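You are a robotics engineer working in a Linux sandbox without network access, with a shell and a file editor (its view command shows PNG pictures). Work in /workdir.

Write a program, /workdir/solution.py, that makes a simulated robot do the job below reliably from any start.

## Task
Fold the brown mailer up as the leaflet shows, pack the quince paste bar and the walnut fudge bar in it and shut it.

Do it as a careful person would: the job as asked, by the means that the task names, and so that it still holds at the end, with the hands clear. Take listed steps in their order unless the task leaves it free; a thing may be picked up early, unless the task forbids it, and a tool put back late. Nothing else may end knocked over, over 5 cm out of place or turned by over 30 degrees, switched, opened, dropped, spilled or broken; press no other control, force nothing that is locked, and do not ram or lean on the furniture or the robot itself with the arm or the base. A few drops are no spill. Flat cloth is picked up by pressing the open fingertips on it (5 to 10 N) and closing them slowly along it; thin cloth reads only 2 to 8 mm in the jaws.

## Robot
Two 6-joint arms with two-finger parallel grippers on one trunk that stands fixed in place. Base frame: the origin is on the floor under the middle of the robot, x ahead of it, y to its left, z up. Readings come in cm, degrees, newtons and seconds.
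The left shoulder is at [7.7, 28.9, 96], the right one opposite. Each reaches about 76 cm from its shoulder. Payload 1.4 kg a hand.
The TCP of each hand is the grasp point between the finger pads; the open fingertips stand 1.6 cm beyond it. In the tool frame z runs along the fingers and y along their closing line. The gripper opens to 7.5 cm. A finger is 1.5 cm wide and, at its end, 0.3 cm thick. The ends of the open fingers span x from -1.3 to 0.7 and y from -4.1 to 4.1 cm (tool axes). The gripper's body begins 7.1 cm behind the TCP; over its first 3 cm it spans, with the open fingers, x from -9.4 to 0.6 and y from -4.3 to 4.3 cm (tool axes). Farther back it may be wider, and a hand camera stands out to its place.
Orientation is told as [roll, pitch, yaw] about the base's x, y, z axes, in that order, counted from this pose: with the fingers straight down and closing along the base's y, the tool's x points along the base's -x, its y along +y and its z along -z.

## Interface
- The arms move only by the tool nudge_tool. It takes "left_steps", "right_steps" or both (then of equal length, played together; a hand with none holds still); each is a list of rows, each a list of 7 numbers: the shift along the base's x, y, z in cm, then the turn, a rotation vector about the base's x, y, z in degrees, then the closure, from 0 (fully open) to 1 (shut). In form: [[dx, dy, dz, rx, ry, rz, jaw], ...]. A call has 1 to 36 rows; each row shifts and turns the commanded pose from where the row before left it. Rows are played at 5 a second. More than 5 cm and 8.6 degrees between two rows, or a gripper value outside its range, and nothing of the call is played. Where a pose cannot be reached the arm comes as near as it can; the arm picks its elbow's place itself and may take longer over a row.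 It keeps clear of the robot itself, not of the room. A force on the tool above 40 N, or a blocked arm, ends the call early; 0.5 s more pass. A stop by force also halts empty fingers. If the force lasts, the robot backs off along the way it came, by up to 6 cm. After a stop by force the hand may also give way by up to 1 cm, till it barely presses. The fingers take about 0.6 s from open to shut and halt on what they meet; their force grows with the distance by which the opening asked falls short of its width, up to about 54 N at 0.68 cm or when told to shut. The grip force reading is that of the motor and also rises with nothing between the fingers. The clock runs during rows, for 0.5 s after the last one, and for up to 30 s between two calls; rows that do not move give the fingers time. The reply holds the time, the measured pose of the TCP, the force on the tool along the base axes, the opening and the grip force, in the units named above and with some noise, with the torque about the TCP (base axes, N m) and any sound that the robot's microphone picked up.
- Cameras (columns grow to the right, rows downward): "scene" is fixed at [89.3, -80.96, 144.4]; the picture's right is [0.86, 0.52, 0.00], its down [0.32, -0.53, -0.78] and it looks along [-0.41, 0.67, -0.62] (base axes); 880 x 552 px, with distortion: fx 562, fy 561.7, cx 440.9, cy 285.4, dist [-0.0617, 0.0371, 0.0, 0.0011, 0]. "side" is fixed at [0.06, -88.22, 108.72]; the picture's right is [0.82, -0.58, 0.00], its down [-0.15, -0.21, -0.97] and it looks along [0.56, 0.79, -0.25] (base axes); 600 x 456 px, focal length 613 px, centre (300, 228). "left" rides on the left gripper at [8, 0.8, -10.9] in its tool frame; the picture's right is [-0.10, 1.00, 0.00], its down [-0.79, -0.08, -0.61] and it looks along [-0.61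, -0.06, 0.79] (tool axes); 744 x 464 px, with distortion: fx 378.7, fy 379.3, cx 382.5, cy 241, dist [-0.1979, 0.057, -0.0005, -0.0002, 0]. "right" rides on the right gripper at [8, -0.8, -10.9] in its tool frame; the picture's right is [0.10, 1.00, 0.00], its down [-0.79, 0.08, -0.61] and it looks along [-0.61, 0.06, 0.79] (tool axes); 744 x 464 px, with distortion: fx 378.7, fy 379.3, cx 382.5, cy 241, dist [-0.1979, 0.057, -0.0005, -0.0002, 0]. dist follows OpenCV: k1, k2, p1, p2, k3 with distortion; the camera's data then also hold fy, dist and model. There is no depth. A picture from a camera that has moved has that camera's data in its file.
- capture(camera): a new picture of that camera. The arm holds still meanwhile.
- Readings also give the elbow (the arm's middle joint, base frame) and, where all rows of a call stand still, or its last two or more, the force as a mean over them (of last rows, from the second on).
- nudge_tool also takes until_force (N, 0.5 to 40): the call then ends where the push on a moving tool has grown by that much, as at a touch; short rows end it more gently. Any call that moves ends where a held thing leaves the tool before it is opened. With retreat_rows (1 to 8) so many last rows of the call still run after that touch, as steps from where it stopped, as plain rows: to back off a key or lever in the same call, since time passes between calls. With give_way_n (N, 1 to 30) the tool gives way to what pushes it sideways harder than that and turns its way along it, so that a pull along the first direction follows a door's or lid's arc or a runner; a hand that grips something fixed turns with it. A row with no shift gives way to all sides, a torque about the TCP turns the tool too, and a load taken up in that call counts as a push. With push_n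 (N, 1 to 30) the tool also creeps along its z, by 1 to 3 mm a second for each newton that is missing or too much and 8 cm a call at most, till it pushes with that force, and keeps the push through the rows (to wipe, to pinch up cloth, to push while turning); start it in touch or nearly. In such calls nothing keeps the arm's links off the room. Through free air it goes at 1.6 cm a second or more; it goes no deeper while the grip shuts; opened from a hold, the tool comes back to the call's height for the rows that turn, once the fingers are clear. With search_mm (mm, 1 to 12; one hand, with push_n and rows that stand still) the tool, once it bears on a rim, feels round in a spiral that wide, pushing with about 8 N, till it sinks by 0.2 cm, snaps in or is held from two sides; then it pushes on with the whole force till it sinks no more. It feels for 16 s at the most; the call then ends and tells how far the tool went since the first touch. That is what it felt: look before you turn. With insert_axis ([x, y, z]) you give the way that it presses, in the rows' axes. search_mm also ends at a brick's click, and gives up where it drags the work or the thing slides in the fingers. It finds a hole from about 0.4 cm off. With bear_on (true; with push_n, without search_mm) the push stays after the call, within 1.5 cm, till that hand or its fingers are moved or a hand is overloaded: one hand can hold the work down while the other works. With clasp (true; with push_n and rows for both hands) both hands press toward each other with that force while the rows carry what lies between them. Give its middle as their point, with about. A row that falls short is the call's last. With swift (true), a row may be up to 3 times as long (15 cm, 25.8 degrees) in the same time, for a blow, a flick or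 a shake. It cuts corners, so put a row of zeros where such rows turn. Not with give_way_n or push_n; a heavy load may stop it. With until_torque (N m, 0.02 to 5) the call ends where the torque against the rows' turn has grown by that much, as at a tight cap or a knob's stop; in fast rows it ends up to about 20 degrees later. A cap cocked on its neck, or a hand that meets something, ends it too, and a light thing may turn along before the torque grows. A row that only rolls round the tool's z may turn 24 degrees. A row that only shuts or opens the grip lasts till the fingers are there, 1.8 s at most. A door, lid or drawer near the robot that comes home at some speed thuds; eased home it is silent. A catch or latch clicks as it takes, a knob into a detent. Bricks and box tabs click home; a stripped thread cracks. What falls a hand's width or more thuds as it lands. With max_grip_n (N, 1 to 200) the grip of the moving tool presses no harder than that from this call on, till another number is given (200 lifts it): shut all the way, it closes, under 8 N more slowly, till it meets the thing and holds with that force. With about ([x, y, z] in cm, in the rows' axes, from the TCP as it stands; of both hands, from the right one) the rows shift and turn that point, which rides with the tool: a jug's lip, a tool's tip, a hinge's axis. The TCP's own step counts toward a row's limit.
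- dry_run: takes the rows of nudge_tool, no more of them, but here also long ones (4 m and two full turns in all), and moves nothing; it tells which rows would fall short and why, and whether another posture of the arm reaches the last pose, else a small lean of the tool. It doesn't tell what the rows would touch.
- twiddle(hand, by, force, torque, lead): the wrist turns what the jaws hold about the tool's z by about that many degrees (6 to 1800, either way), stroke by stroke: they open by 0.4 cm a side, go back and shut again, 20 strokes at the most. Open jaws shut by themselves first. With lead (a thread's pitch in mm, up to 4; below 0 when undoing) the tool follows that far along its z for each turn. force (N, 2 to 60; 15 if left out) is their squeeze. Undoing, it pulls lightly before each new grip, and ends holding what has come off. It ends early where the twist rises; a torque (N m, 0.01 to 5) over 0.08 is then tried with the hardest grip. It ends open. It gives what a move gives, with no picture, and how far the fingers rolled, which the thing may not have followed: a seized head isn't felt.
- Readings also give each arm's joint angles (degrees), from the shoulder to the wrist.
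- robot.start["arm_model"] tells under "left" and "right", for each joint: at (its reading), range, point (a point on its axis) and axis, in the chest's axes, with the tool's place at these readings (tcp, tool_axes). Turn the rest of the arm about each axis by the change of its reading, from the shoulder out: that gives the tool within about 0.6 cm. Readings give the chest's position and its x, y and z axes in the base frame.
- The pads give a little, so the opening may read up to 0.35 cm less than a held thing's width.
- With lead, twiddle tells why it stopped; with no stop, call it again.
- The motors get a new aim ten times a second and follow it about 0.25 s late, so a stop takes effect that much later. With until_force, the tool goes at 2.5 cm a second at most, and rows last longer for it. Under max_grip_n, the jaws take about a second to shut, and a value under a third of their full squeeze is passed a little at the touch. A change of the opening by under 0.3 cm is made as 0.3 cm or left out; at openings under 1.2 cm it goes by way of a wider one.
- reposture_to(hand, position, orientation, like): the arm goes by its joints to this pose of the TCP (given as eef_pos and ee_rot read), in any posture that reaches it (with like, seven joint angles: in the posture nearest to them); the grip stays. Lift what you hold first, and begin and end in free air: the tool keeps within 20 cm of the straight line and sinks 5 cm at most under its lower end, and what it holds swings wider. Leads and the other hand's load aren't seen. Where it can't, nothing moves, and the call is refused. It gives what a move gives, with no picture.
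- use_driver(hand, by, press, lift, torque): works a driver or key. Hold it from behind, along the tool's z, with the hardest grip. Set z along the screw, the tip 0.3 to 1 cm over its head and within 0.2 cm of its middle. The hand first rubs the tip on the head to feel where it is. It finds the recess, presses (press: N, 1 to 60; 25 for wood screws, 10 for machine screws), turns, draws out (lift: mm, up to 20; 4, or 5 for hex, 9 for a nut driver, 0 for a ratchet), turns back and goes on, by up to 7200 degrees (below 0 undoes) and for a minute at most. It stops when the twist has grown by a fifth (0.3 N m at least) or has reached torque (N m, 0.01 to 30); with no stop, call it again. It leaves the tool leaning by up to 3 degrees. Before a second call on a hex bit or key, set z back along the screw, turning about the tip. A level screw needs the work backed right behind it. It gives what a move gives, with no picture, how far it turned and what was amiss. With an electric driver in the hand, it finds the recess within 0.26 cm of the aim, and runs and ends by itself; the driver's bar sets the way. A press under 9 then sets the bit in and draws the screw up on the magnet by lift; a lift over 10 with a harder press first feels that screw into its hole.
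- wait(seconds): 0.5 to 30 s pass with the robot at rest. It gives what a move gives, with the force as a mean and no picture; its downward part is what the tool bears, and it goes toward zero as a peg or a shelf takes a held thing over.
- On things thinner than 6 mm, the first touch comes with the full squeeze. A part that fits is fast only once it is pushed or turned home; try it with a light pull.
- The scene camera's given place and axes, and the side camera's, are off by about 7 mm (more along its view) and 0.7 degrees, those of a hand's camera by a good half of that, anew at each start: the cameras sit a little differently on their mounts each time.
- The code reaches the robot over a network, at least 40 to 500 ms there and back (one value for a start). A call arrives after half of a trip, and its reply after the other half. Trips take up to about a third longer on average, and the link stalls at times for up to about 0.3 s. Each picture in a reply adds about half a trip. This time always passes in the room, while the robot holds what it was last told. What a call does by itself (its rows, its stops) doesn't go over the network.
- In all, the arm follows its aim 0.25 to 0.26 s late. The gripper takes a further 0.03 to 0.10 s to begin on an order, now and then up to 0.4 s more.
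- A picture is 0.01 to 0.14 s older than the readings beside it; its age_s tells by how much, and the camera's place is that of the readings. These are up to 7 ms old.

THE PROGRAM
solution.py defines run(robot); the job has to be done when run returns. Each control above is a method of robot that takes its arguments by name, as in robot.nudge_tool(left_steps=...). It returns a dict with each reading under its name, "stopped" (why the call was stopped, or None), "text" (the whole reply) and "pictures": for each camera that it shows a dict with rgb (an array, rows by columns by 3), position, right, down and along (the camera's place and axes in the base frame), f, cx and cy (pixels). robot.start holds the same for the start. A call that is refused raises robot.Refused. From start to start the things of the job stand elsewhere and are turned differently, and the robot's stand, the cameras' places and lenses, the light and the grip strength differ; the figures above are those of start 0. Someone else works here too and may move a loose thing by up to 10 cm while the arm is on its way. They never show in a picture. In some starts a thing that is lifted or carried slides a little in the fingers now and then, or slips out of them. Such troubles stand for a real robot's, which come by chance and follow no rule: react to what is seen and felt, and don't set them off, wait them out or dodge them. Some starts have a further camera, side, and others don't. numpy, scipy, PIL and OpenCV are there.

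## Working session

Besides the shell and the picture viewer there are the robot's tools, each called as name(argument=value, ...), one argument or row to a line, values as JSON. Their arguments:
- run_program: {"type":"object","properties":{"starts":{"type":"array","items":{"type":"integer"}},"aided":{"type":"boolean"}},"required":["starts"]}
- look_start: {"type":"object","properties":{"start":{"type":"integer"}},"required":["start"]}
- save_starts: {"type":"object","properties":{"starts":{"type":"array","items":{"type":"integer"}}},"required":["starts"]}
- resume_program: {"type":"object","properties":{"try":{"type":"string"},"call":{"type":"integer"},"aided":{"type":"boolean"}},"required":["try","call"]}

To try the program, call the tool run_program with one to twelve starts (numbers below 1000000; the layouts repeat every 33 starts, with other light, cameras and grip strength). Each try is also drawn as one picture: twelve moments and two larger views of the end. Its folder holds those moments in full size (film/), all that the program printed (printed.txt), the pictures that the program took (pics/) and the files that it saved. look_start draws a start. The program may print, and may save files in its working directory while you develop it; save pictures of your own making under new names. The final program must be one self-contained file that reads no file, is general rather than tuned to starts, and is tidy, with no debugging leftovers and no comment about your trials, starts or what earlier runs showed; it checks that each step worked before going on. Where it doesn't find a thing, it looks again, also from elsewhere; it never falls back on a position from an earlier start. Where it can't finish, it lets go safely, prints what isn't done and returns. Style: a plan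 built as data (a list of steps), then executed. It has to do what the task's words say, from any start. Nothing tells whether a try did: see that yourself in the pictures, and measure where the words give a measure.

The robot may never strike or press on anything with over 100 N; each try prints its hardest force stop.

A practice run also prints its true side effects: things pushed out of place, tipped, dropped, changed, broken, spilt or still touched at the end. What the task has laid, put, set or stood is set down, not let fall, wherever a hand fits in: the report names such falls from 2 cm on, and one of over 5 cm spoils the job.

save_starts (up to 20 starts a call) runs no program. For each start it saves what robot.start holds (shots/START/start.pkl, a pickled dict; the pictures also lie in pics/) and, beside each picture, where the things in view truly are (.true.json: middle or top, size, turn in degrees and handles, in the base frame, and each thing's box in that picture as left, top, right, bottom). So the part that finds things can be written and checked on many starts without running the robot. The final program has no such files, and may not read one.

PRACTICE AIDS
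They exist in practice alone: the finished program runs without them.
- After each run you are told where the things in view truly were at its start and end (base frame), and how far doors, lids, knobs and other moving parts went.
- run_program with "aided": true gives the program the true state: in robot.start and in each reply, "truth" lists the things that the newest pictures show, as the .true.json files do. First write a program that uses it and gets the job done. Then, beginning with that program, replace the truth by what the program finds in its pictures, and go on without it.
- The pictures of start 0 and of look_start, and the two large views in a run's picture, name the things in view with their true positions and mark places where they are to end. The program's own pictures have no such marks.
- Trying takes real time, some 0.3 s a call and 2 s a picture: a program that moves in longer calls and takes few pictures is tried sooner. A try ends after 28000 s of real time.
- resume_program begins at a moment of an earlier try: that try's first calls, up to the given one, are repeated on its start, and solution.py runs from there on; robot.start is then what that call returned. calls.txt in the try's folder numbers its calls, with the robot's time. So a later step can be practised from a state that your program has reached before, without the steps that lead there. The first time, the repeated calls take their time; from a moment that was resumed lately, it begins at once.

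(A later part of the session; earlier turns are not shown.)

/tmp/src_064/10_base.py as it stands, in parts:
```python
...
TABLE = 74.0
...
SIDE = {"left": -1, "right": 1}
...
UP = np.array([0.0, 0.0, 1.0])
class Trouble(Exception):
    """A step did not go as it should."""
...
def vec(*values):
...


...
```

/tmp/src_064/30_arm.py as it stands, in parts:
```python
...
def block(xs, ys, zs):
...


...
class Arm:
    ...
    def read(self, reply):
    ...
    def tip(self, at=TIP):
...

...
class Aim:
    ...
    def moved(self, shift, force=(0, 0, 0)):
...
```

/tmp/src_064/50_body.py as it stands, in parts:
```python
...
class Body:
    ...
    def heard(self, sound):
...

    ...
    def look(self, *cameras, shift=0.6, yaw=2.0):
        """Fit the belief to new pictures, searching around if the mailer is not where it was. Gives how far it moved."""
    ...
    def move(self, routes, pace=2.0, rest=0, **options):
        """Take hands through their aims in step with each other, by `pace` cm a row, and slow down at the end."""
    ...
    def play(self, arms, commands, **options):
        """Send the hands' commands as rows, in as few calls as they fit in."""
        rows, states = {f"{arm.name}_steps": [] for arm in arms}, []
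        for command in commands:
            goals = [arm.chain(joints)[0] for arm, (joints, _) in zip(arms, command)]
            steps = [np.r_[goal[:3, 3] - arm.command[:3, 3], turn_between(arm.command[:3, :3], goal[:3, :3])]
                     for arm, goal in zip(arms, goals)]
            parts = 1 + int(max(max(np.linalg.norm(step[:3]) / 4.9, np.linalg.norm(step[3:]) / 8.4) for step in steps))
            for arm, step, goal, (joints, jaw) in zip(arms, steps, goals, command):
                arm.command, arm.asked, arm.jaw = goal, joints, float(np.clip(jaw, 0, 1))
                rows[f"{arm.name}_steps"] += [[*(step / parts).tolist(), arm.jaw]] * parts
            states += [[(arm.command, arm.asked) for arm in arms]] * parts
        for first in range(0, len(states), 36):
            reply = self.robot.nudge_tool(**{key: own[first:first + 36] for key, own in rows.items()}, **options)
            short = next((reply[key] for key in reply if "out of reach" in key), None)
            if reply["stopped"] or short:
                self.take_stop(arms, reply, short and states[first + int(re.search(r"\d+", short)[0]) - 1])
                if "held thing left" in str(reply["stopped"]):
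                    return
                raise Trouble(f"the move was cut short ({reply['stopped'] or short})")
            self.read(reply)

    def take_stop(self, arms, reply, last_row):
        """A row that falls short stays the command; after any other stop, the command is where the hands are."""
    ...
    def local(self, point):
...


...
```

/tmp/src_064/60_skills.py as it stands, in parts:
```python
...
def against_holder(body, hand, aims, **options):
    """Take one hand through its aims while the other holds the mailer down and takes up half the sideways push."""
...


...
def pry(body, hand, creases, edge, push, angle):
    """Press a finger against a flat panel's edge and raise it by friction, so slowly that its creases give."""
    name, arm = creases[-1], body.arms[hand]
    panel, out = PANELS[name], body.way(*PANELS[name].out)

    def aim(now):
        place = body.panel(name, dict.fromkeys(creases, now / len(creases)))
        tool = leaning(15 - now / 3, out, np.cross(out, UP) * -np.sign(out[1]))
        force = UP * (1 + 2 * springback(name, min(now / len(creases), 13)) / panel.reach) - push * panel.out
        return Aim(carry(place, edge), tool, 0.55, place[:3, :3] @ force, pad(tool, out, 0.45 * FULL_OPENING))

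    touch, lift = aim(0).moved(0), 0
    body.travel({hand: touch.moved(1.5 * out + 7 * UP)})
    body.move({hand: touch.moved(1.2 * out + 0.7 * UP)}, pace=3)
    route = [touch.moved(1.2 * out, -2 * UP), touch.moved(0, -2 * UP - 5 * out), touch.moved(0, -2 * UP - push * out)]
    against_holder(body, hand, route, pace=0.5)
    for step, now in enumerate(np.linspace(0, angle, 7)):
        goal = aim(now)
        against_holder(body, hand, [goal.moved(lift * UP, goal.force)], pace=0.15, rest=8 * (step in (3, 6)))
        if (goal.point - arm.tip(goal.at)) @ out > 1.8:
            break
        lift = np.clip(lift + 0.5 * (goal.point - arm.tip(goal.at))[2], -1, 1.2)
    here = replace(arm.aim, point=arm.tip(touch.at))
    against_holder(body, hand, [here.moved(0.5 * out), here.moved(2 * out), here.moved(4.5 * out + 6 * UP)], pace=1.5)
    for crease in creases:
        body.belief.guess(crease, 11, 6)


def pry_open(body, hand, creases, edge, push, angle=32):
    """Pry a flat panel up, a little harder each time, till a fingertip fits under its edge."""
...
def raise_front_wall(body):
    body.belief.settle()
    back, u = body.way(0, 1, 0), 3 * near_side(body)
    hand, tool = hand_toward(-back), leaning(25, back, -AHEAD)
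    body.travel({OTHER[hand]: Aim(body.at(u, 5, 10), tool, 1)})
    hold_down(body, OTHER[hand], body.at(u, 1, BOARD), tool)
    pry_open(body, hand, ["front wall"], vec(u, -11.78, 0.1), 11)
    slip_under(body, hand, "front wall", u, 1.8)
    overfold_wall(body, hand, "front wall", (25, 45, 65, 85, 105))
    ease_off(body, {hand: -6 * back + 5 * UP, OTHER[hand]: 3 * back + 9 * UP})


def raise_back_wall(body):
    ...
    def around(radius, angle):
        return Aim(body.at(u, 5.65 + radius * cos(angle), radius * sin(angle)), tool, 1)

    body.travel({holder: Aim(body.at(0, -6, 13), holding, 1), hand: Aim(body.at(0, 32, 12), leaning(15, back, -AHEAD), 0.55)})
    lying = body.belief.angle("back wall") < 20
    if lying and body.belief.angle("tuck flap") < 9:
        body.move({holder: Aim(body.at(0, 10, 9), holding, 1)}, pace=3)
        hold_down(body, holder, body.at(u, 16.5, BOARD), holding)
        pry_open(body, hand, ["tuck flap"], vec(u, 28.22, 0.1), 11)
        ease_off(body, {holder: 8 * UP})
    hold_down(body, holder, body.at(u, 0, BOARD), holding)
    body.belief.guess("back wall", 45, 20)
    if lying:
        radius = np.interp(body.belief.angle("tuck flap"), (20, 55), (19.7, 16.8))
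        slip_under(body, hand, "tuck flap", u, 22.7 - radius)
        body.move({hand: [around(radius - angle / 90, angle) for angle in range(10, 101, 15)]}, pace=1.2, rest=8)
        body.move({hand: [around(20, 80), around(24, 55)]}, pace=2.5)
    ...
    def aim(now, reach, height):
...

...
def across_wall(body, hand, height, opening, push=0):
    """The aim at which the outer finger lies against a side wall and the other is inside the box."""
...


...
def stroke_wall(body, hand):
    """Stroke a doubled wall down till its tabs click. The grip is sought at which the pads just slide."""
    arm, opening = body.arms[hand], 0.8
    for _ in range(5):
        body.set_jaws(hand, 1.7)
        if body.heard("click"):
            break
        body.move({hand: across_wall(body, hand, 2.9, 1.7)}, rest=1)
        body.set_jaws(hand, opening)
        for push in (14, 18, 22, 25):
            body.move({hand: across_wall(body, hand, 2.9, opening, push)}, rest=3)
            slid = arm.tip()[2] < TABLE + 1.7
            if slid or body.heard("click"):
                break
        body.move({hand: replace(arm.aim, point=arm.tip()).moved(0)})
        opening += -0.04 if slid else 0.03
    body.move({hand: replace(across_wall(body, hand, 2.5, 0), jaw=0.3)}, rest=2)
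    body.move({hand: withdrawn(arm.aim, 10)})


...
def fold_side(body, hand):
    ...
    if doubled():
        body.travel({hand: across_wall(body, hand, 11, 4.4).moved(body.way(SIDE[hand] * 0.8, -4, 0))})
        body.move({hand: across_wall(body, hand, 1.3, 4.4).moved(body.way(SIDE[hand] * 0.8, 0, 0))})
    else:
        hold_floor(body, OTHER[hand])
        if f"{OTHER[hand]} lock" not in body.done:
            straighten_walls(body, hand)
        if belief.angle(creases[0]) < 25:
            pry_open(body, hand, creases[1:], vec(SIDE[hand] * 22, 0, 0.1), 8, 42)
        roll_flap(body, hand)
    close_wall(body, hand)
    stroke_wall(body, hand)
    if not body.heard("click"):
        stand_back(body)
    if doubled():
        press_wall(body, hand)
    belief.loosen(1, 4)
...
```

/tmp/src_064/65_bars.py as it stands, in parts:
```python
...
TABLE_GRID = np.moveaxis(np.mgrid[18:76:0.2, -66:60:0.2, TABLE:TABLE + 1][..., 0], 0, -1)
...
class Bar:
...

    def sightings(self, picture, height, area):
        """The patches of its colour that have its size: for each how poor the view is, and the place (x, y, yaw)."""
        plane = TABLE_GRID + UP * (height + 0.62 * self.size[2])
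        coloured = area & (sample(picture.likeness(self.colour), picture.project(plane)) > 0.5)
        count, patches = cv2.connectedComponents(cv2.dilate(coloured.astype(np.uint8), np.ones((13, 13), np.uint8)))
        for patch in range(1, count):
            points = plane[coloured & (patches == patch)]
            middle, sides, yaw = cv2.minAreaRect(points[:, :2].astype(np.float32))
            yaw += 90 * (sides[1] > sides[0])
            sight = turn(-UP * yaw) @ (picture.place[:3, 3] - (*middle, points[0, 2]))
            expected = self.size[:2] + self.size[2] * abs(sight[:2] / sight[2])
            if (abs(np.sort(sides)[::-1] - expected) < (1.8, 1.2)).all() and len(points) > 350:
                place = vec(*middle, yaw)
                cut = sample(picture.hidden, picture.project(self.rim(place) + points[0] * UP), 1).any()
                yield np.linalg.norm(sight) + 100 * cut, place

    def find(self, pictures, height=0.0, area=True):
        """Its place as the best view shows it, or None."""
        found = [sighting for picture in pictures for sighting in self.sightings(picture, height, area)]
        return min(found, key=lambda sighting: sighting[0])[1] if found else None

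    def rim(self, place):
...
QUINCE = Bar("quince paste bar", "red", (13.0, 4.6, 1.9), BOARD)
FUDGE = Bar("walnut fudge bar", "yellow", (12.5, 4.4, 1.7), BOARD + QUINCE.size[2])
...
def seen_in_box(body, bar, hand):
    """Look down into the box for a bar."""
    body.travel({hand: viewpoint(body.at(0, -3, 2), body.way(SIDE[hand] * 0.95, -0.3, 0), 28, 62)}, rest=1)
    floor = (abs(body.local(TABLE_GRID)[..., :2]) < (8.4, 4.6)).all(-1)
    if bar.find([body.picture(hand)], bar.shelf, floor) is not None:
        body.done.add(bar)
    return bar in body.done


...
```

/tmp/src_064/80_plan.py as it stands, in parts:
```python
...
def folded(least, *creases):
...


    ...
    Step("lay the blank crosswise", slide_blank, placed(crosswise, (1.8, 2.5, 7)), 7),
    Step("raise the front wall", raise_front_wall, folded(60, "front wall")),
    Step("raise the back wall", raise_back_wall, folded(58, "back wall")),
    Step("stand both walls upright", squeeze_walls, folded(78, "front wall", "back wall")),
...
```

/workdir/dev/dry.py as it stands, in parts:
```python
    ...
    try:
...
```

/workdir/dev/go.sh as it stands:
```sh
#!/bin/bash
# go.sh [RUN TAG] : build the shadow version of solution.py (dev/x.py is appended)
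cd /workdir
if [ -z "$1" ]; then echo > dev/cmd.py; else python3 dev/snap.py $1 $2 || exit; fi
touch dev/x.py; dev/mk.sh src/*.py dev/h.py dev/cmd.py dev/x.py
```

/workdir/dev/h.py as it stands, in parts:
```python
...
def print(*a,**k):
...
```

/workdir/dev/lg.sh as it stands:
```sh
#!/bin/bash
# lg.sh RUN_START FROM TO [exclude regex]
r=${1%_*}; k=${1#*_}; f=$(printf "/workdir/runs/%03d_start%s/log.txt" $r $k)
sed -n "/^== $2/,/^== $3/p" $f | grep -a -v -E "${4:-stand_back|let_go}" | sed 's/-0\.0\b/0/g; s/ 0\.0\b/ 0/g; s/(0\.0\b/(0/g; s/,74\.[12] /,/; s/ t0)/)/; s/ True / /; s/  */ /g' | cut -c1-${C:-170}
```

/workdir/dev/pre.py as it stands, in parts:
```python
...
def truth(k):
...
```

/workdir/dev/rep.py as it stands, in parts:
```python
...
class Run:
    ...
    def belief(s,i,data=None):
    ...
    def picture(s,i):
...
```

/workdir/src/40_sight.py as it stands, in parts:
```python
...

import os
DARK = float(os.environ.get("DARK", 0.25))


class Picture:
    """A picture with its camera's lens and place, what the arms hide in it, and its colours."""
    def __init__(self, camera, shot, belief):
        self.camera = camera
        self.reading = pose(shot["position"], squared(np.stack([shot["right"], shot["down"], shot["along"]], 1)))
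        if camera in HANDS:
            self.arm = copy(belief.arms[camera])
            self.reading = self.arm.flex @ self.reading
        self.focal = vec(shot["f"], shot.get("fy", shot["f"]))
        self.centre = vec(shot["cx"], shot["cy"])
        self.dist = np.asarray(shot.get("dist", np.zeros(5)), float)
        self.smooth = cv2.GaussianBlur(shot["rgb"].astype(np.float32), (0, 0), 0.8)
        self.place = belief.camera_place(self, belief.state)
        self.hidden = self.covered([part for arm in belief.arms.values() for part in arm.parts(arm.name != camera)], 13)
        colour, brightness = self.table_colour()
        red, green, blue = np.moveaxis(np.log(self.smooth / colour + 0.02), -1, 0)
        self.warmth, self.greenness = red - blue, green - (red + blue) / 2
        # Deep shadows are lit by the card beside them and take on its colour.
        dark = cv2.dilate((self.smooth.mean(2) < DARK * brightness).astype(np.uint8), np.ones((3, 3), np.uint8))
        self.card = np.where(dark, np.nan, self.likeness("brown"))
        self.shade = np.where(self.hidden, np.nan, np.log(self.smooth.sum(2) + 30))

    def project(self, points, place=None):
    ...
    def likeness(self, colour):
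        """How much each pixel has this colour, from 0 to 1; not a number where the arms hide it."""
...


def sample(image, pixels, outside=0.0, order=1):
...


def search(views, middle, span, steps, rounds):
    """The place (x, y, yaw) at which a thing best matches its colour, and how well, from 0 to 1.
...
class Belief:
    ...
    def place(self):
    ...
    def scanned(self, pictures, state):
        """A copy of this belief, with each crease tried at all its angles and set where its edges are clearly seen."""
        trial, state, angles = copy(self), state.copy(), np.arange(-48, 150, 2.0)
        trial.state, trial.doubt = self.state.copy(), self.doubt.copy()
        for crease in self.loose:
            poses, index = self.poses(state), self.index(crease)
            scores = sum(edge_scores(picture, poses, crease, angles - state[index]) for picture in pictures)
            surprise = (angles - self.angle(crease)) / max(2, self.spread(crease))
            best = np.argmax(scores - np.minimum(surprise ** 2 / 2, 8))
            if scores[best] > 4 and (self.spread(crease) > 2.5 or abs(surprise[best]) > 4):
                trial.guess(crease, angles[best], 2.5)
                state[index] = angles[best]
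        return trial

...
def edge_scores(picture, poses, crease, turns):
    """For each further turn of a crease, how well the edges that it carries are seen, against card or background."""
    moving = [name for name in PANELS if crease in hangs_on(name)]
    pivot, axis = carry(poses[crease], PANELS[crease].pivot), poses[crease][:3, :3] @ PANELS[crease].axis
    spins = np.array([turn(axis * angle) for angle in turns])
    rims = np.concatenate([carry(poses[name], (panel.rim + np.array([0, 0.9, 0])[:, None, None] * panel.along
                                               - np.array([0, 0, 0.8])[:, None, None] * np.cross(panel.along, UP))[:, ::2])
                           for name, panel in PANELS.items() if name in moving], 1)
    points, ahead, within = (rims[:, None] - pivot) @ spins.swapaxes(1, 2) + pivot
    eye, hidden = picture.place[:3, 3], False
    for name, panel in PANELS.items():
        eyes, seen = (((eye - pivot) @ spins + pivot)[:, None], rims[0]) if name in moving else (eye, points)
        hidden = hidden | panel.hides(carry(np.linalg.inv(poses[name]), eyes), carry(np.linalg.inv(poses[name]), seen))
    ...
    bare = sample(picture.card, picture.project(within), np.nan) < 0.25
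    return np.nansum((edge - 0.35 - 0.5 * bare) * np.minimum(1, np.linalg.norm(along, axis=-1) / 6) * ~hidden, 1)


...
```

```bash
cd /workdir; for r in 64_22 64_0 64_15; do echo $r; C=170 dev/lg.sh $r 4.1 6.1 'let_go|stand_back|hold_down' | grep -a -E "pry .*(fwall|tuck)=|look#|^==" | sed -E 's/ r\([^)]*\)(e\([^)]*\))?(F\([^)]*\))? (fwall|tuck)/ \3/; s/^ look#[0-9]* [0-9]* slr.*/  --/' | cut -c1-110; done
```

```text
64_22
== 4.1 raise the front wall call 60 t84 M(39.1,-9.0,y0) err(-0.2 0 -0.4) 
 68 pry r(-3.1 -11.5 0.6)F(-0 -11 -2) l(-3.1 1.2 0.6)F(0 7 21) fwall=4
 69 pry r(-3.2 -11.4 1.2)F(-0 -11 -3) l(-3.1 1.2 0.6)F(1 7 21) fwall=10
 70 pry r(-3.2 -11.4 1.6)F(0 -11 -3) l(-3.1 1.2 0.6)F(-0 8 22) fwall=14
 71 pry r(-2.3 -5.9 3.4)e(0.7 5.5 1.0) l(-3.1 1.2 0.6)F(-1 6 22) fwall=0
  --
 80 pry r(-3.2 -11.3 0.7)F(-1 -11 -3) l(-3.1 1.3 0.6)F(-1 8 22) fwall=6
 81 pry r(-3.2 -11.3 1.2)F(-0 -11 -3) l(-3.1 1.4 0.6)F(1 6 20) fwall=10
 82 pry r(-3.2 -11.2 1.6)F(-1 -11 -2) l(-3.1 1.4 0.6)F(1 7 21) fwall=13
 83 pry r(-2.3 -5.8 3.2)e(0.7 5.6 0.8) l(-3.1 1.3 0.6)F(-1 7 22) fwall=0
  --
 92 pry r(-3.2 -11.3 0.7)F(-0 -13 -2) l(-3.1 1.4 0.6)F(-1 9 21) fwall=5
 93 pry r(-3.2 -11.3 1.1)F(-1 -13 -2) l(-3.1 1.4 0.6)F(0 9 21) fwall=9
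 94 pry r(-3.2 -11.2 1.6)F(-0 -12 -4) l(-3.1 1.4 0.6)F(-0 8 21) fwall=14
 95 pry r(-2.5 -5.3 3.4)e(0.5 6.1 1.0) l(-3.1 1.3 0.6)F(-0 8 24) fwall=1
  --
 104 pry r(-3.1 -11.3 0.8)F(1 -14 -0) l(-3.1 1.4 0.6)F(-0 8 22) fwall=6
 105 pry r(-3.1 -11.2 1.3)F(-1 -14 -2) l(-3.1 1.4 0.6)F(1 7 21) fwall=11
 106 pry r(-3.1 -11.2 1.5)F(1 -14 -2) l(-3.1 1.4 0.6)F(-0 9 22) fwall=13
 107 pry r(-2.5 -4.6 3.4)e(0.5 6.8 1.1) l(-3.1 1.3 0.6)F(-0 8 22) fwall=1
  --
  --
== 4.2 raise the front wall call 121 t189 M(39.1,-8.9,y-1) err(-0.2 -0.1 0.7) 
 129 pry r(-3.0 -11.4 0.7)F(1 -11 -0) l(-2.9 1.2 0.6)F(-1 7 20) fwall=6
 130 pry r(-3.0 -11.3 1.2)F(0 -11 -1) l(-2.9 1.2 0.6)F(-2 8 20) fwall=10
 131 pry r(-3.0 -11.3 1.6)F(0 -11 -2) l(-2.9 1.2 0.6)F(0 6 22) fwall=14
 132 pry r(-3.0 -11.2 2.1)F(0 -11 -2) l(-2.9 1.2 0.6)F(1 6 21) fwall=19
 133 pry r(-3.0 -10.9 2.8)F(-3 -11 -0) l(-2.9 1.2 0.6)F(0 6 21) fwall=26
 134 pry r(-3.1 -10.6 3.3)F(-0 -11 0) l(-2.9 1.2 0.6)F(-0 6 21) fwall=32
 135 pry r(-3.1 -15.2 9.3) l(-2.9 1.1 0.7)F(1 1 21) fwall=12
  --
  --
== 5.1 raise the back wall call 156 t253 M(39.1,-8.9,y-1) err(-0.2 0 0.7) 
 165 pry l(-3.5 28.1 0.6)e(-0.5 -0.1 -0.1)F(1 11 -3) tuck=6
 166 pry l(-3.5 28.1 1.0)e(-0.5 -0.1 -0.2)F(0 13 -3) tuck=10
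 167 pry l(-2.8 22.4 3.0)e(0.2 -5.7 1.2) tuck=0
  --
 176 pry l(-3.6 27.9 0.6)e(-0.6 -0.3 0)F(-1 11 -2) tuck=6
 177 pry l(-3.6 27.8 1.0)e(-0.6 -0.3 -0.2)F(-0 11 -4) tuck=10
 178 pry l(-3.6 27.8 1.5)e(-0.6 -0.3 -0.3)F(1 12 -2) tuck=15
 179 pry l(-2.5 22.2 3.3)e(0.5 -5.6 1.0) tuck=0
  --
 188 pry l(-3.6 27.9 0.6)e(-0.6 -0.3 -0.1)F(-2 12 -1) tuck=6
 189 pry l(-3.6 27.8 1.0)e(-0.6 -0.3 -0.2)F(0 12 -1) tuck=10
 190 pry l(-3.6 27.7 1.5)e(-0.6 -0.3 -0.3)F(0 13 -2) tuck=15
 191 pry l(-3.6 27.6 1.9)e(-0.6 -0.2 -0.5)F(1 12 -2) tuck=19
 192 pry l(-3.6 27.4 2.5)e(-0.6 -0.3 -0.5)F(0 12 -0) tuck=26
 193 pry l(-2.6 21.1 3.9)e(0.4 -6.3 0.4) tuck=8
  --
  --
== 6.1 stand both walls upright call 224 t386 M(39.1,-8.8,y-1) err(-0.2 -0.2 0.5) 
64_0
== 4.1 raise the front wall call 89 t134 M(42.4,-8.7,y0) err(0.9 -0.1 -0.5) 
 97 pry r(-3.3 -11.6 0.5)F(3 -12 -2) l(-2.9 1.4 0.8)e(0.1 0.4 0.5)F(-2 9 21) fwall=5
 98 pry r(-3.3 -11.6 1.0)F(0 -12 -1) l(-2.9 1.4 0.8)e(0.1 0.4 0.5)F(-1 9 22) fwall=9
 99 pry r(-3.3 -11.5 1.4)e(-0.3 0.1 -0.6)F(0 -11 -2) l(-2.9 1.4 0.7)e(0.1 0.4 0.4)F(1 6 21) fwall=14
 100 pry r(-3.0 -5.2 3.3)e(0 6.1 0.6) l(-2.9 1.4 0.8)e(0.1 0.4 0.5)F(-0 7 22) fwall=0
  --
 109 pry r(-3.2 -11.5 0.5)F(-1 -11 -2) l(-2.9 1.5 0.8)e(0.2 0.4 0.5)F(2 7 21) fwall=5
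 110 pry r(-3.2 -11.4 1.1)F(2 -12 -1) l(-2.9 1.5 0.8)e(0.2 0.4 0.5)F(-0 8 21) fwall=11
 111 pry r(-3.2 -11.3 1.6)F(1 -10 -2) l(-2.9 1.5 0.8)e(0.1 0.4 0.5)F(-1 8 22) fwall=15
 112 pry r(-2.7 -5.3 3.3)e(0.3 6.1 0.7) l(-2.9 1.5 0.8)e(0.1 0.4 0.5)F(0 8 22) fwall=1
  --
 121 pry r(-3.2 -11.5 0.5)F(1 -12 -1) l(-2.9 1.5 0.8)e(0.1 0.4 0.5)F(0 8 22) fwall=6
 122 pry r(-3.2 -11.4 1.2)F(-0 -13 -2) l(-2.9 1.5 0.8)e(0.1 0.4 0.5)F(-1 8 21) fwall=12
 123 pry r(-3.2 -11.3 1.4)e(-0.2 0.2 -0.5)F(1 -14 -2) l(-2.9 1.5 0.8)e(0.1 0.4 0.5)F(-1 9 22) fwall=14
 124 pry r(-3.2 -11.2 1.9)e(-0.2 0.2 -0.7)F(1 -12 -2) l(-3.0 1.5 0.8)e(0.1 0.4 0.5)F(-0 9 22) fwall=19
 125 pry r(-3.2 -10.8 2.9)e(-0.2 0.4 -0.4)F(1 -13 1) l(-2.9 1.5 0.8)e(0.1 0.4 0.5)F(-1 8 21) fwall=30
 126 pry r(-3.2 -10.5 3.4)e(-0.2 0.4 -0.4)F(0 -11 4) l(-3.0 1.5 0.8)e(0.1 0.4 0.5)F(-1 9 22) fwall=35
 127 pry r(-3.5 -15.0 9.3) l(-2.9 1.5 0.8)e(0.2 0.3 0.5)F(-0 2 22) fwall=15
  --
  --
== 5.1 raise the back wall call 148 t237 M(42.4,-8.7,y0) err(0.9 -0.2 -0.3) 
 157 pry l(-3.2 28.2 0.4)F(-0 12 -2) tuck=2
 158 pry l(-3.2 28.1 1.0)F(0 11 -2) tuck=9
 159 pry l(-3.2 28.1 1.5)e(-0.2 0.1 -0.4)F(-1 11 -2) tuck=14
 160 pry l(-2.9 21.8 3.1)e(0.1 -6.0 0.6) tuck=2
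  --
  --
  --
== 5.2 raise the back wall call 174 t282 M(42.4,-8.7,y0) err(0.9 -0.3 -0.3) 
 183 pry l(-3.1 28.3 0.5)F(1 12 -1) tuck=5
 184 pry l(-3.1 28.2 1.1)F(-0 12 -2) tuck=11
 185 pry l(-3.1 28.1 1.5)F(1 13 -1) tuck=16
 186 pry l(-3.1 28.0 1.8)e(-0.1 0.2 -0.6)F(1 13 -2) tuck=19
 187 pry l(-3.1 27.7 2.6)F(0 11 -0) tuck=28
 188 pry l(-3.1 27.3 3.4)F(0 11 3) tuck=37
 189 pry l(-3.2 32.1 9.1) tuck=16
  --
  --
== 6.1 stand both walls upright call 219 t374 M(42.4,-8.7,y0) err(0.9 -0.3 -0.2) 
64_15
== 4.1 raise the front wall call 79 t112 M(38.3,8.7,y179) err(0.2 0.4 0.6) 
 87 pry l(3.0 -11.7 0.5)F(-0 -12 -1) fwall=3
 88 pry l(3.0 -11.6 1.1)F(0 -11 -3) fwall=9
 89 pry l(3.0 -11.6 1.6)F(1 -12 -2) fwall=14
 90 pry l(3.0 -11.4 2.0)e(0 0 -0.6)F(0 -12 -2) fwall=17
 91 pry l(2.0 -5.5 3.9)e(-1.0 5.6 0.6) fwall=2
  --
 100 pry l(3.1 -11.5 0.6)F(-0 -13 -1) fwall=6
 101 pry l(3.1 -11.5 1.2)F(1 -12 -2) fwall=12
 102 pry l(3.1 -11.4 1.6)F(1 -11 -2) fwall=16
 103 pry l(3.1 -11.3 2.0)e(0.1 0.1 -0.5)F(-0 -11 -2) fwall=20
 104 pry l(3.1 -11.0 2.7)e(0.1 0.1 -0.5)F(0 -10 0) fwall=27
 105 pry l(3.1 -10.6 3.4)F(-1 -11 0) fwall=35
 106 pry l(3.1 -15.4 9.3) fwall=14
  --
  --
== 5.1 raise the back wall call 127 t195 M(38.3,8.7,y179) err(0.3 0.4 0.4) 
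 136 pry r(3.1 28.3 0.3)F(0 12 -2) l(2.9 16.1 0.5)F(1 -9 21) tuck=2
 137 pry r(3.1 28.3 0.9)F(1 12 -2) l(2.9 16.1 0.5)F(1 -9 22) tuck=9
 138 pry r(3.1 28.2 1.3)e(0.1 0.2 -0.5)F(0 13 -2) l(2.9 16.1 0.5)F(0 -9 22) tuck=14
 139 pry r(3.1 28.1 1.8)e(0.1 0.2 -0.6)F(-1 13 -2) l(2.9 16.2 0.5)F(0 -9 22) tuck=18
 140 pry r(3.1 27.8 2.6)F(0 12 -0) l(2.9 16.1 0.5)F(1 -9 23) tuck=27
 141 pry r(3.1 27.5 3.0)e(0.1 0.1 -0.5)F(0 11 2) l(2.9 16.1 0.5)F(1 -9 21) tuck=32
 142 pry r(3.2 32.3 8.8) l(2.9 16.2 0.6)F(0 -1 23) tuck=12
  --
  --
== 6.1 stand both walls upright call 172 t287 M(38.3,8.7,y179) err(0.2 0.3 0.7) 
```

```bash
cd /workdir; cat runs/*/log.txt runs/*/printed.txt 2>/dev/null | grep -a -o -E "row [0-9]+ \(row[^)]*\)|'[a-z]+ hand out of reach[^}]*" | sed -E 's/[0-9]+(\.[0-9]+)?/N/g' | sort | uniq -c | sort -rn | head -12; python3 - <<'E'
exec(open('/workdir/dev/pre.py').read())
xs=[]
for k in range(33):
    T=truth(k); xs+=[(T[n]['centre'][0],T[n]['centre'][1]) for n in ('quince paste bar','walnut fudge bar') if n in T]
xs=np.array(xs); print(len(xs),xs.min(0),xs.max(0))
E
```

```text
     16 row N (row N: the arm would meet the other arm; short by N cm and N degrees)
     15 row N (row N: the arm would meet the robot's body; short by N cm and N degrees)
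      7 'right hand out of reach, approached as far as the arm can': 'row N (row N: the arm would meet the other arm; short by N cm and N degrees)'
      7 'left hand out of reach, approached as far as the arm can': 'row N (row N: the arm would meet the other arm; short by N cm and N degrees)'
      5 'right hand out of reach, approached as far as the arm can': "row N (row N: the arm would meet the robot's body; short by N cm and N degrees)"
      5 'left hand out of reach, approached as far as the arm can': "row N (row N: the arm would meet the robot's body; short by N cm and N degrees)"
      1 row N (row N: joint N at its end (N is at the shoulder)
      1 'right hand out of reach, approached as far as the arm can': 'row N (row N: joint N at its end (N is at the shoulder); short by N cm and N degrees)'
      1 'right hand out of reach, approached as far as the arm can': "row N (row N: the arm can't take that pose from this posture; short by N cm and N degrees)"
      1 'left hand out of reach, approached as far as the arm can': 'row N (row N: joint N at its end (N is at the shoulder); short by N cm and N degrees)'
66 [ 27.5 -56.3] [66.5 47.2]
```

```bash
cd /workdir; cat > /tmp/ed.py <<'E'
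def sub(path, old, new, count=1):
    p='/workdir/src/'+path; s=open(p).read()
    assert s.count(old)>=1, (path, old[:60])
    assert count!=1 or s.count(old)==1, ('many', path, old[:60])
    open(p,'w').write(s.replace(old,new))
E
python3 - <<'E'
exec(open('/tmp/ed.py').read())
sub('40_sight.py','''import os
DARK = float(os.environ.get("DARK", 0.25))


''','')
sub('40_sight.py','< DARK * brightness','< brightness / 4')
sub('40_sight.py','''np.minimum(surprise ** 2 / 2, 8))''','''np.minimum(surprise ** 2 / 2, 14))''')
sub('40_sight.py','''    return np.nansum((edge - 0.35 - 0.5 * bare) * np.minimum(1, np.linalg.norm(along, axis=-1) / 6) * ~hidden, 1)
''','''    scores = np.nansum((edge - 0.35 - 0.5 * bare) * np.minimum(1, np.linalg.norm(along, axis=-1) / 6) * ~hidden, 1)
    return np.where(points[..., 2].min(1) > TABLE - 0.8, scores, -np.inf)
''')
sub('50_body.py','''        for first in range(0, len(states), 36):
            reply = self.robot.nudge_tool(**{key: own[first:first + 36] for key, own in rows.items()}, **options)
            short = next((reply[key] for key in reply if "out of reach" in key), None)
            if reply["stopped"] or short:
                self.take_stop(arms, reply, short and states[first + int(re.search(r"\\d+", short)[0]) - 1])
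                if "held thing left" in str(reply["stopped"]):
                    return
                raise Trouble(f"the move was cut short ({reply['stopped'] or short})")
            self.read(reply)
''','''        played, missed = 0, 0
        while played < len(states):
            reply = self.robot.nudge_tool(**{key: own[played:played + 36] for key, own in rows.items()}, **options)
            short = next((reply[key] for key in reply if "out of reach" in key), "")
            last_row = re.search(r"row (\\d+).*short by ([\\d.]+)", short)
            played += int(last_row[1]) if last_row else 36
            missed += float(last_row[2]) if last_row else 0
            if reply["stopped"] or missed > 1.5:
                self.take_stop(arms, reply, last_row and states[played - 1])
                if "held thing left" in str(reply["stopped"]):
                    return
                raise Trouble(f"the move was cut short ({reply['stopped'] or short})")
            self.read(reply)
''')
sub('60_skills.py','''    for step, now in enumerate(np.linspace(0, angle, 7)):
        goal = aim(now)
        against_holder(body, hand, [goal.moved(lift * UP, goal.force)], pace=0.15, rest=8 * (step in (3, 6)))
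        if (goal.point - arm.tip(goal.at)) @ out > 1.8:
            break
''','''    for now in np.linspace(0, angle, 1 + round(angle / len(creases) ** 0.5 / 5.3)):
        goal = aim(now)
        against_holder(body, hand, [goal.moved(lift * UP, goal.force)], pace=0.15, rest=12 * (now == angle))
        if (goal.point - arm.tip(goal.at)) @ out > 0.9 + sunk:
            break
''')
E
grep -n "def pry" -A42 src/60_skills.py | sed -n 10,44p
```

```text
116-        return Aim(carry(place, edge), tool, 0.55, place[:3, :3] @ force, pad(tool, out, 0.45 * FULL_OPENING))
117-
118-    touch, lift = aim(0).moved(0), 0
119-    body.travel({hand: touch.moved(1.5 * out + 7 * UP)})
120-    body.move({hand: touch.moved(1.2 * out + 0.7 * UP)}, pace=3)
121-    route = [touch.moved(1.2 * out, -2 * UP), touch.moved(0, -2 * UP - 5 * out), touch.moved(0, -2 * UP - push * out)]
122-    against_holder(body, hand, route, pace=0.5)
123-    for now in np.linspace(0, angle, 1 + round(angle / len(creases) ** 0.5 / 5.3)):
124-        goal = aim(now)
125-        against_holder(body, hand, [goal.moved(lift * UP, goal.force)], pace=0.15, rest=12 * (now == angle))
126-        if (goal.point - arm.tip(goal.at)) @ out > 0.9 + sunk:
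127-            break
128-        lift = np.clip(lift + 0.5 * (goal.point - arm.tip(goal.at))[2], -1, 1.2)
129-    here = replace(arm.aim, point=arm.tip(touch.at))
130-    against_holder(body, hand, [here.moved(0.5 * out), here.moved(2 * out), here.moved(4.5 * out + 6 * UP)], pace=1.5)
131-    for crease in creases:
132-        body.belief.guess(crease, 11, 6)
133-
134-
135:def pry_open(body, hand, creases, edge, push, angle=32):
136-    """Pry a flat panel up, a little harder each time, till a fingertip fits under its edge."""
137-    for more in (0, 0, 1.5, 3):
138-        if sum(map(body.belief.angle, creases)) < 8.5:
139-            pry(body, hand, creases, edge, push + more, angle)
140-            body.look()
141-    if sum(map(body.belief.angle, creases)) < 6:
142-        raise Trouble(f"the {creases[-1]} does not come off the table")
143-
144-
145-def pressing(body, name, angles, point, tool, extra=0.0):
146-    """The aim at which a shut fingertip holds a panel, and the creases that it hangs on, at these angles."""
147-    place = body.panel(name, angles)
148-    force = springback(name, angles[name]) / ((point - PANELS[name].pivot) @ PANELS[name].out) + extra
149-    return Aim(carry(place, point), tool, 1, place[:3, 2] * force)
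150-
```

```bash
cd /workdir; python3 - <<'E'
exec(open('/tmp/ed.py').read())
sub('60_skills.py','''    for now in np.linspace(0, angle, 1 + round(angle / len(creases) ** 0.5 / 5.3)):
        goal = aim(now)
        against_holder(body, hand, [goal.moved(lift * UP, goal.force)], pace=0.15, rest=12 * (now == angle))
        if (goal.point - arm.tip(goal.at)) @ out > 0.9 + sunk:
            break
''','''    start = (touch.point - arm.tip(touch.at)) @ out
    for now in np.linspace(0, angle, min(7, 1 + angle // 5)):
        goal = aim(now)
        against_holder(body, hand, [goal.moved(lift * UP, goal.force)], pace=0.15, rest=12 * (now == angle))
        if (goal.point - arm.tip(goal.at)) @ out > start + 0.8:
            break
''')
sub('60_skills.py','''def pry_open(body, hand, creases, edge, push, angle=32):
    """Pry a flat panel up, a little harder each time, till a fingertip fits under its edge."""
    for more in (0, 0, 1.5, 3):
        if sum(map(body.belief.angle, creases)) < 8.5:
            pry(body, hand, creases, edge, push + more, angle)
            body.look()
    if sum(map(body.belief.angle, creases)) < 6:
        raise Trouble(f"the {creases[-1]} does not come off the table")
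''','''def pry_open(body, hand, creases, edge, push=11, lifts=(16, 33), enough=8):
    """Pry a flat panel up till a fingertip fits under it. A short first lift leaves a gap for a better hold."""
    for more in (0, 0, 2):
        if sum(map(body.belief.angle, creases)) < enough:
            for angle in lifts:
                pry(body, hand, creases, edge, push + more, angle)
            body.look()
    if sum(map(body.belief.angle, creases)) < 0.75 * enough:
        raise Trouble(f"the {creases[-1]} does not come off the table")
''')
sub('60_skills.py','vec(u, -11.78, 0.1), 11)','vec(u, -11.78, 0.1))')
sub('60_skills.py','vec(u, 28.22, 0.1), 11)','vec(u, 28.22, 0.1))')
sub('60_skills.py','vec(SIDE[hand] * 22, 0, 0.1), 8, 42)','vec(SIDE[hand] * 22, 0, 0.1), 8, [44], 5)')
sub('60_skills.py','''    body.move({hand: replace(across_wall(body, hand, 2.5, 0), jaw=0.3)}, rest=2)
''','''    body.move({hand: replace(across_wall(body, hand, 2.5, 0), jaw=0.3 if body.heard("click") else 0)}, rest=2)
''')
sub('65_bars.py','''            if (abs(np.sort(sides)[::-1] - expected) < (1.8, 1.2)).all() and len(points) > 350:
''','''            whole = len(points) > 350 and points[:, 0].min() > plane[0, 0, 0]
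            if whole and (abs(np.sort(sides)[::-1] - expected) < (1.8, 1.2)).all():
''')
sub('65_bars.py','''    def sightings(self, picture, height, area):''','''    def sightings(self, picture):''')
sub('65_bars.py','''        plane = TABLE_GRID + UP * (height + 0.62 * self.size[2])
        coloured = area & (sample(picture.likeness(self.colour), picture.project(plane)) > 0.5)
''','''        plane = TABLE_GRID + UP * 0.62 * self.size[2]
        coloured = sample(picture.likeness(self.colour), picture.project(plane)) > 0.5
''')
sub('65_bars.py','''    def find(self, pictures, height=0.0, area=True):
        """Its place as the best view shows it, or None."""
        found = [sighting for picture in pictures for sighting in self.sightings(picture, height, area)]
        return min(found, key=lambda sighting: sighting[0])[1] if found else None
''','''    def find(self, pictures):
        """Its place on the table as the best view shows it, or None."""
        found = [sighting for picture in pictures for sighting in self.sightings(picture)]
        return min(found, key=lambda sighting: sighting[0])[1] if found else None

    def lies_in(self, picture, box):
        """Whether a picture shows both its ends on its shelf in the box, and other colours beside it."""
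        ends, beside = (block(along, across, [1]) * self.size + self.shelf * UP for along, across in (
            ((-0.45, -0.39, 0.39, 0.45), (-0.3, 0, 0.3)), (np.linspace(-0.4, 0.4, 5), (-0.75, 0.75))))
        views = [(picture, picture.likeness(self.colour), ends, beside)]
        return search(views, box, (2.5, 2.5, 30), (0.5, 0.5, 6), 1)[1] > 0.55
''')
sub('65_bars.py','''    floor = (abs(body.local(TABLE_GRID)[..., :2]) < (8.4, 4.6)).all(-1)
    if bar.find([body.picture(hand)], bar.shelf, floor) is not None:
''','''    if bar.lies_in(body.picture(hand), body.belief.place):
''')
sub('80_plan.py','folded(60, "front wall"))','folded(50, "front wall"), 4)')
sub('80_plan.py','folded(58, "back wall"))','folded(52, "back wall"), 4)')
E
cat > /tmp/a.py <<'E'
exec(open('/workdir/dev/rep.py').read())
old=search; sc=[]
def search(*a):
    r=old(*a); sc.append(r[1]); return r
for name in ('64_27','64_15','64_22','62_21','62_10'):
    R=Run(name)
    for i,p in enumerate(R.pics):
        if p['tag'][:2] in('12','13') and p['camera']!='scene':
            P=R.picture(i); box=p['state'][42:45]
            if abs(np.linalg.norm(P.place[:3,3]-vec(*box[:2],76))-29)<3:
                sc.clear(); r=[b.lies_in(P,box) for b in (QUINCE,FUDGE)]
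                print(name,i,p['tag'],np.round(sc,2).tolist(),[np.round(P.truth[b.name]['centre']).tolist() for b in (QUINCE,FUDGE)])
E
python3 /tmp/a.py
```

```text
64_27 82 12.2 [0.87, 0.4] [[41.0, 2.0, 75.0], [43.0, -41.0, 75.0]]
64_27 90 13.1 [0.07, 0.87] [[41.0, 2.0, 75.0], [41.0, 1.0, 77.0]]
64_27 94 13.2 [0.43, 0.87] [[41.0, 2.0, 75.0], [41.0, 1.0, 77.0]]
64_27 98 13.2 [0.07, 0.76] [[41.0, 2.0, 75.0], [41.0, 1.0, 77.0]]
64_27 102 13.3 [0.0, 0.77] [[41.0, 2.0, 75.0], [41.0, 1.0, 77.0]]
64_27 106 13.4 [0.06, 0.74] [[41.0, 2.0, 75.0], [41.0, 1.0, 77.0]]
64_15 84 12.1 [0.87, 0.37] [[41.0, -1.0, 75.0], [42.0, -42.0, 75.0]]
64_15 88 12.2 [0.87, 0.41] [[41.0, -1.0, 75.0], [42.0, -42.0, 75.0]]
64_15 99 13.1 [0.4, 0.87] [[41.0, -1.0, 75.0], [40.0, -1.0, 77.0]]
64_22 100 12.1 [0.87, 0.13] [[41.0, 0.0, 75.0], [43.0, -50.0, 75.0]]
64_22 108 13.1 [0.22, 0.87] [[41.0, 0.0, 75.0], [41.0, 0.0, 77.0]]
62_21 100 12.1 [0.87, 0.49] [[43.0, -1.0, 75.0], [41.0, -46.0, 75.0]]
62_21 108 13.1 [0.32, 0.87] [[43.0, -1.0, 75.0], [42.0, -1.0, 77.0]]
62_10 102 12.1 [0.87, 0.16] [[41.0, -0.0, 75.0], [43.0, -42.0, 75.0]]
62_10 113 13.1 [0.29, 0.87] [[41.0, -0.0, 75.0], [40.0, -0.0, 77.0]]
62_10 117 13.2 [0.14, 0.75] [[41.0, -0.0, 75.0], [40.0, -0.0, 77.0]]
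62_10 121 13.3 [0.14, 0.69] [[41.0, -0.0, 75.0], [40.0, -0.0, 77.0]]
62_10 125 13.4 [0.14, 0.73] [[41.0, -0.0, 75.0], [40.0, -0.0, 77.0]]
```

```bash
cd /workdir; sed -i 's/1)\[1\] > 0.55/1)[1] > 0.65/' src/65_bars.py
dev/go.sh; timeout 500 python3 dev/dry.py 22 2>&1 | tail -5
```

```text
  File "<string>", line 1625, in pack_bar
  File "<string>", line 1600, in seen_in_box
  File "<string>", line 1466, in lies_in
AttributeError: 'NoneType' object has no attribute 'likeness'
```

```bash
cd /workdir; cat dev/dry.py
```

```text
#!/usr/bin/env python3
"""dry.py [starts] : run src on a kinematic fake (python errors, unreachable aims, clearance of travel)"""
import sys,pickle,glob,json,os,io,contextlib,traceback
exec(open('/workdir/dev/pre.py').read())
exec(open('/workdir/dev/fake.py').read())
for k in (sys.argv[1:] or ['22']):
    F=Fake(int(k)); out=io.StringIO()
    try:
        with contextlib.redirect_stdout(out): run(F)
        print(k,F.rows//5,'s',F.looks,'looks',' | '.join(out.getvalue().splitlines())[:int(os.environ.get('W',400))])
    except Exception: print(k,'\n'.join(out.getvalue().splitlines()[-2:])); print(''.join(traceback.format_exc().splitlines(1)[-10:]))
```

```bash
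cd /workdir; grep -n "find\|Bar\." dev/fake.py | head; 
```

```text
23:def _find(B,*a): m=F.T['brown mailer']; B.reset(Belief.PLACE,[*m['centre'][:2],m['yaw']],1)
24:Belief.find=_find; Belief.learn=lambda B,*a,**k:True; Belief.see_fingertips=lambda B,p:None
25:Bar.find=lambda bar,*a,**k:F.bars[bar].copy()
```

```bash
cd /workdir; echo 'Bar.lies_in=lambda *a:True' >> dev/fake.py; timeout 500 python3 dev/dry.py 22 2>&1 | tail -5
```

```text
22 643 s 100 looks The mailer is folded, packed and shut.
```

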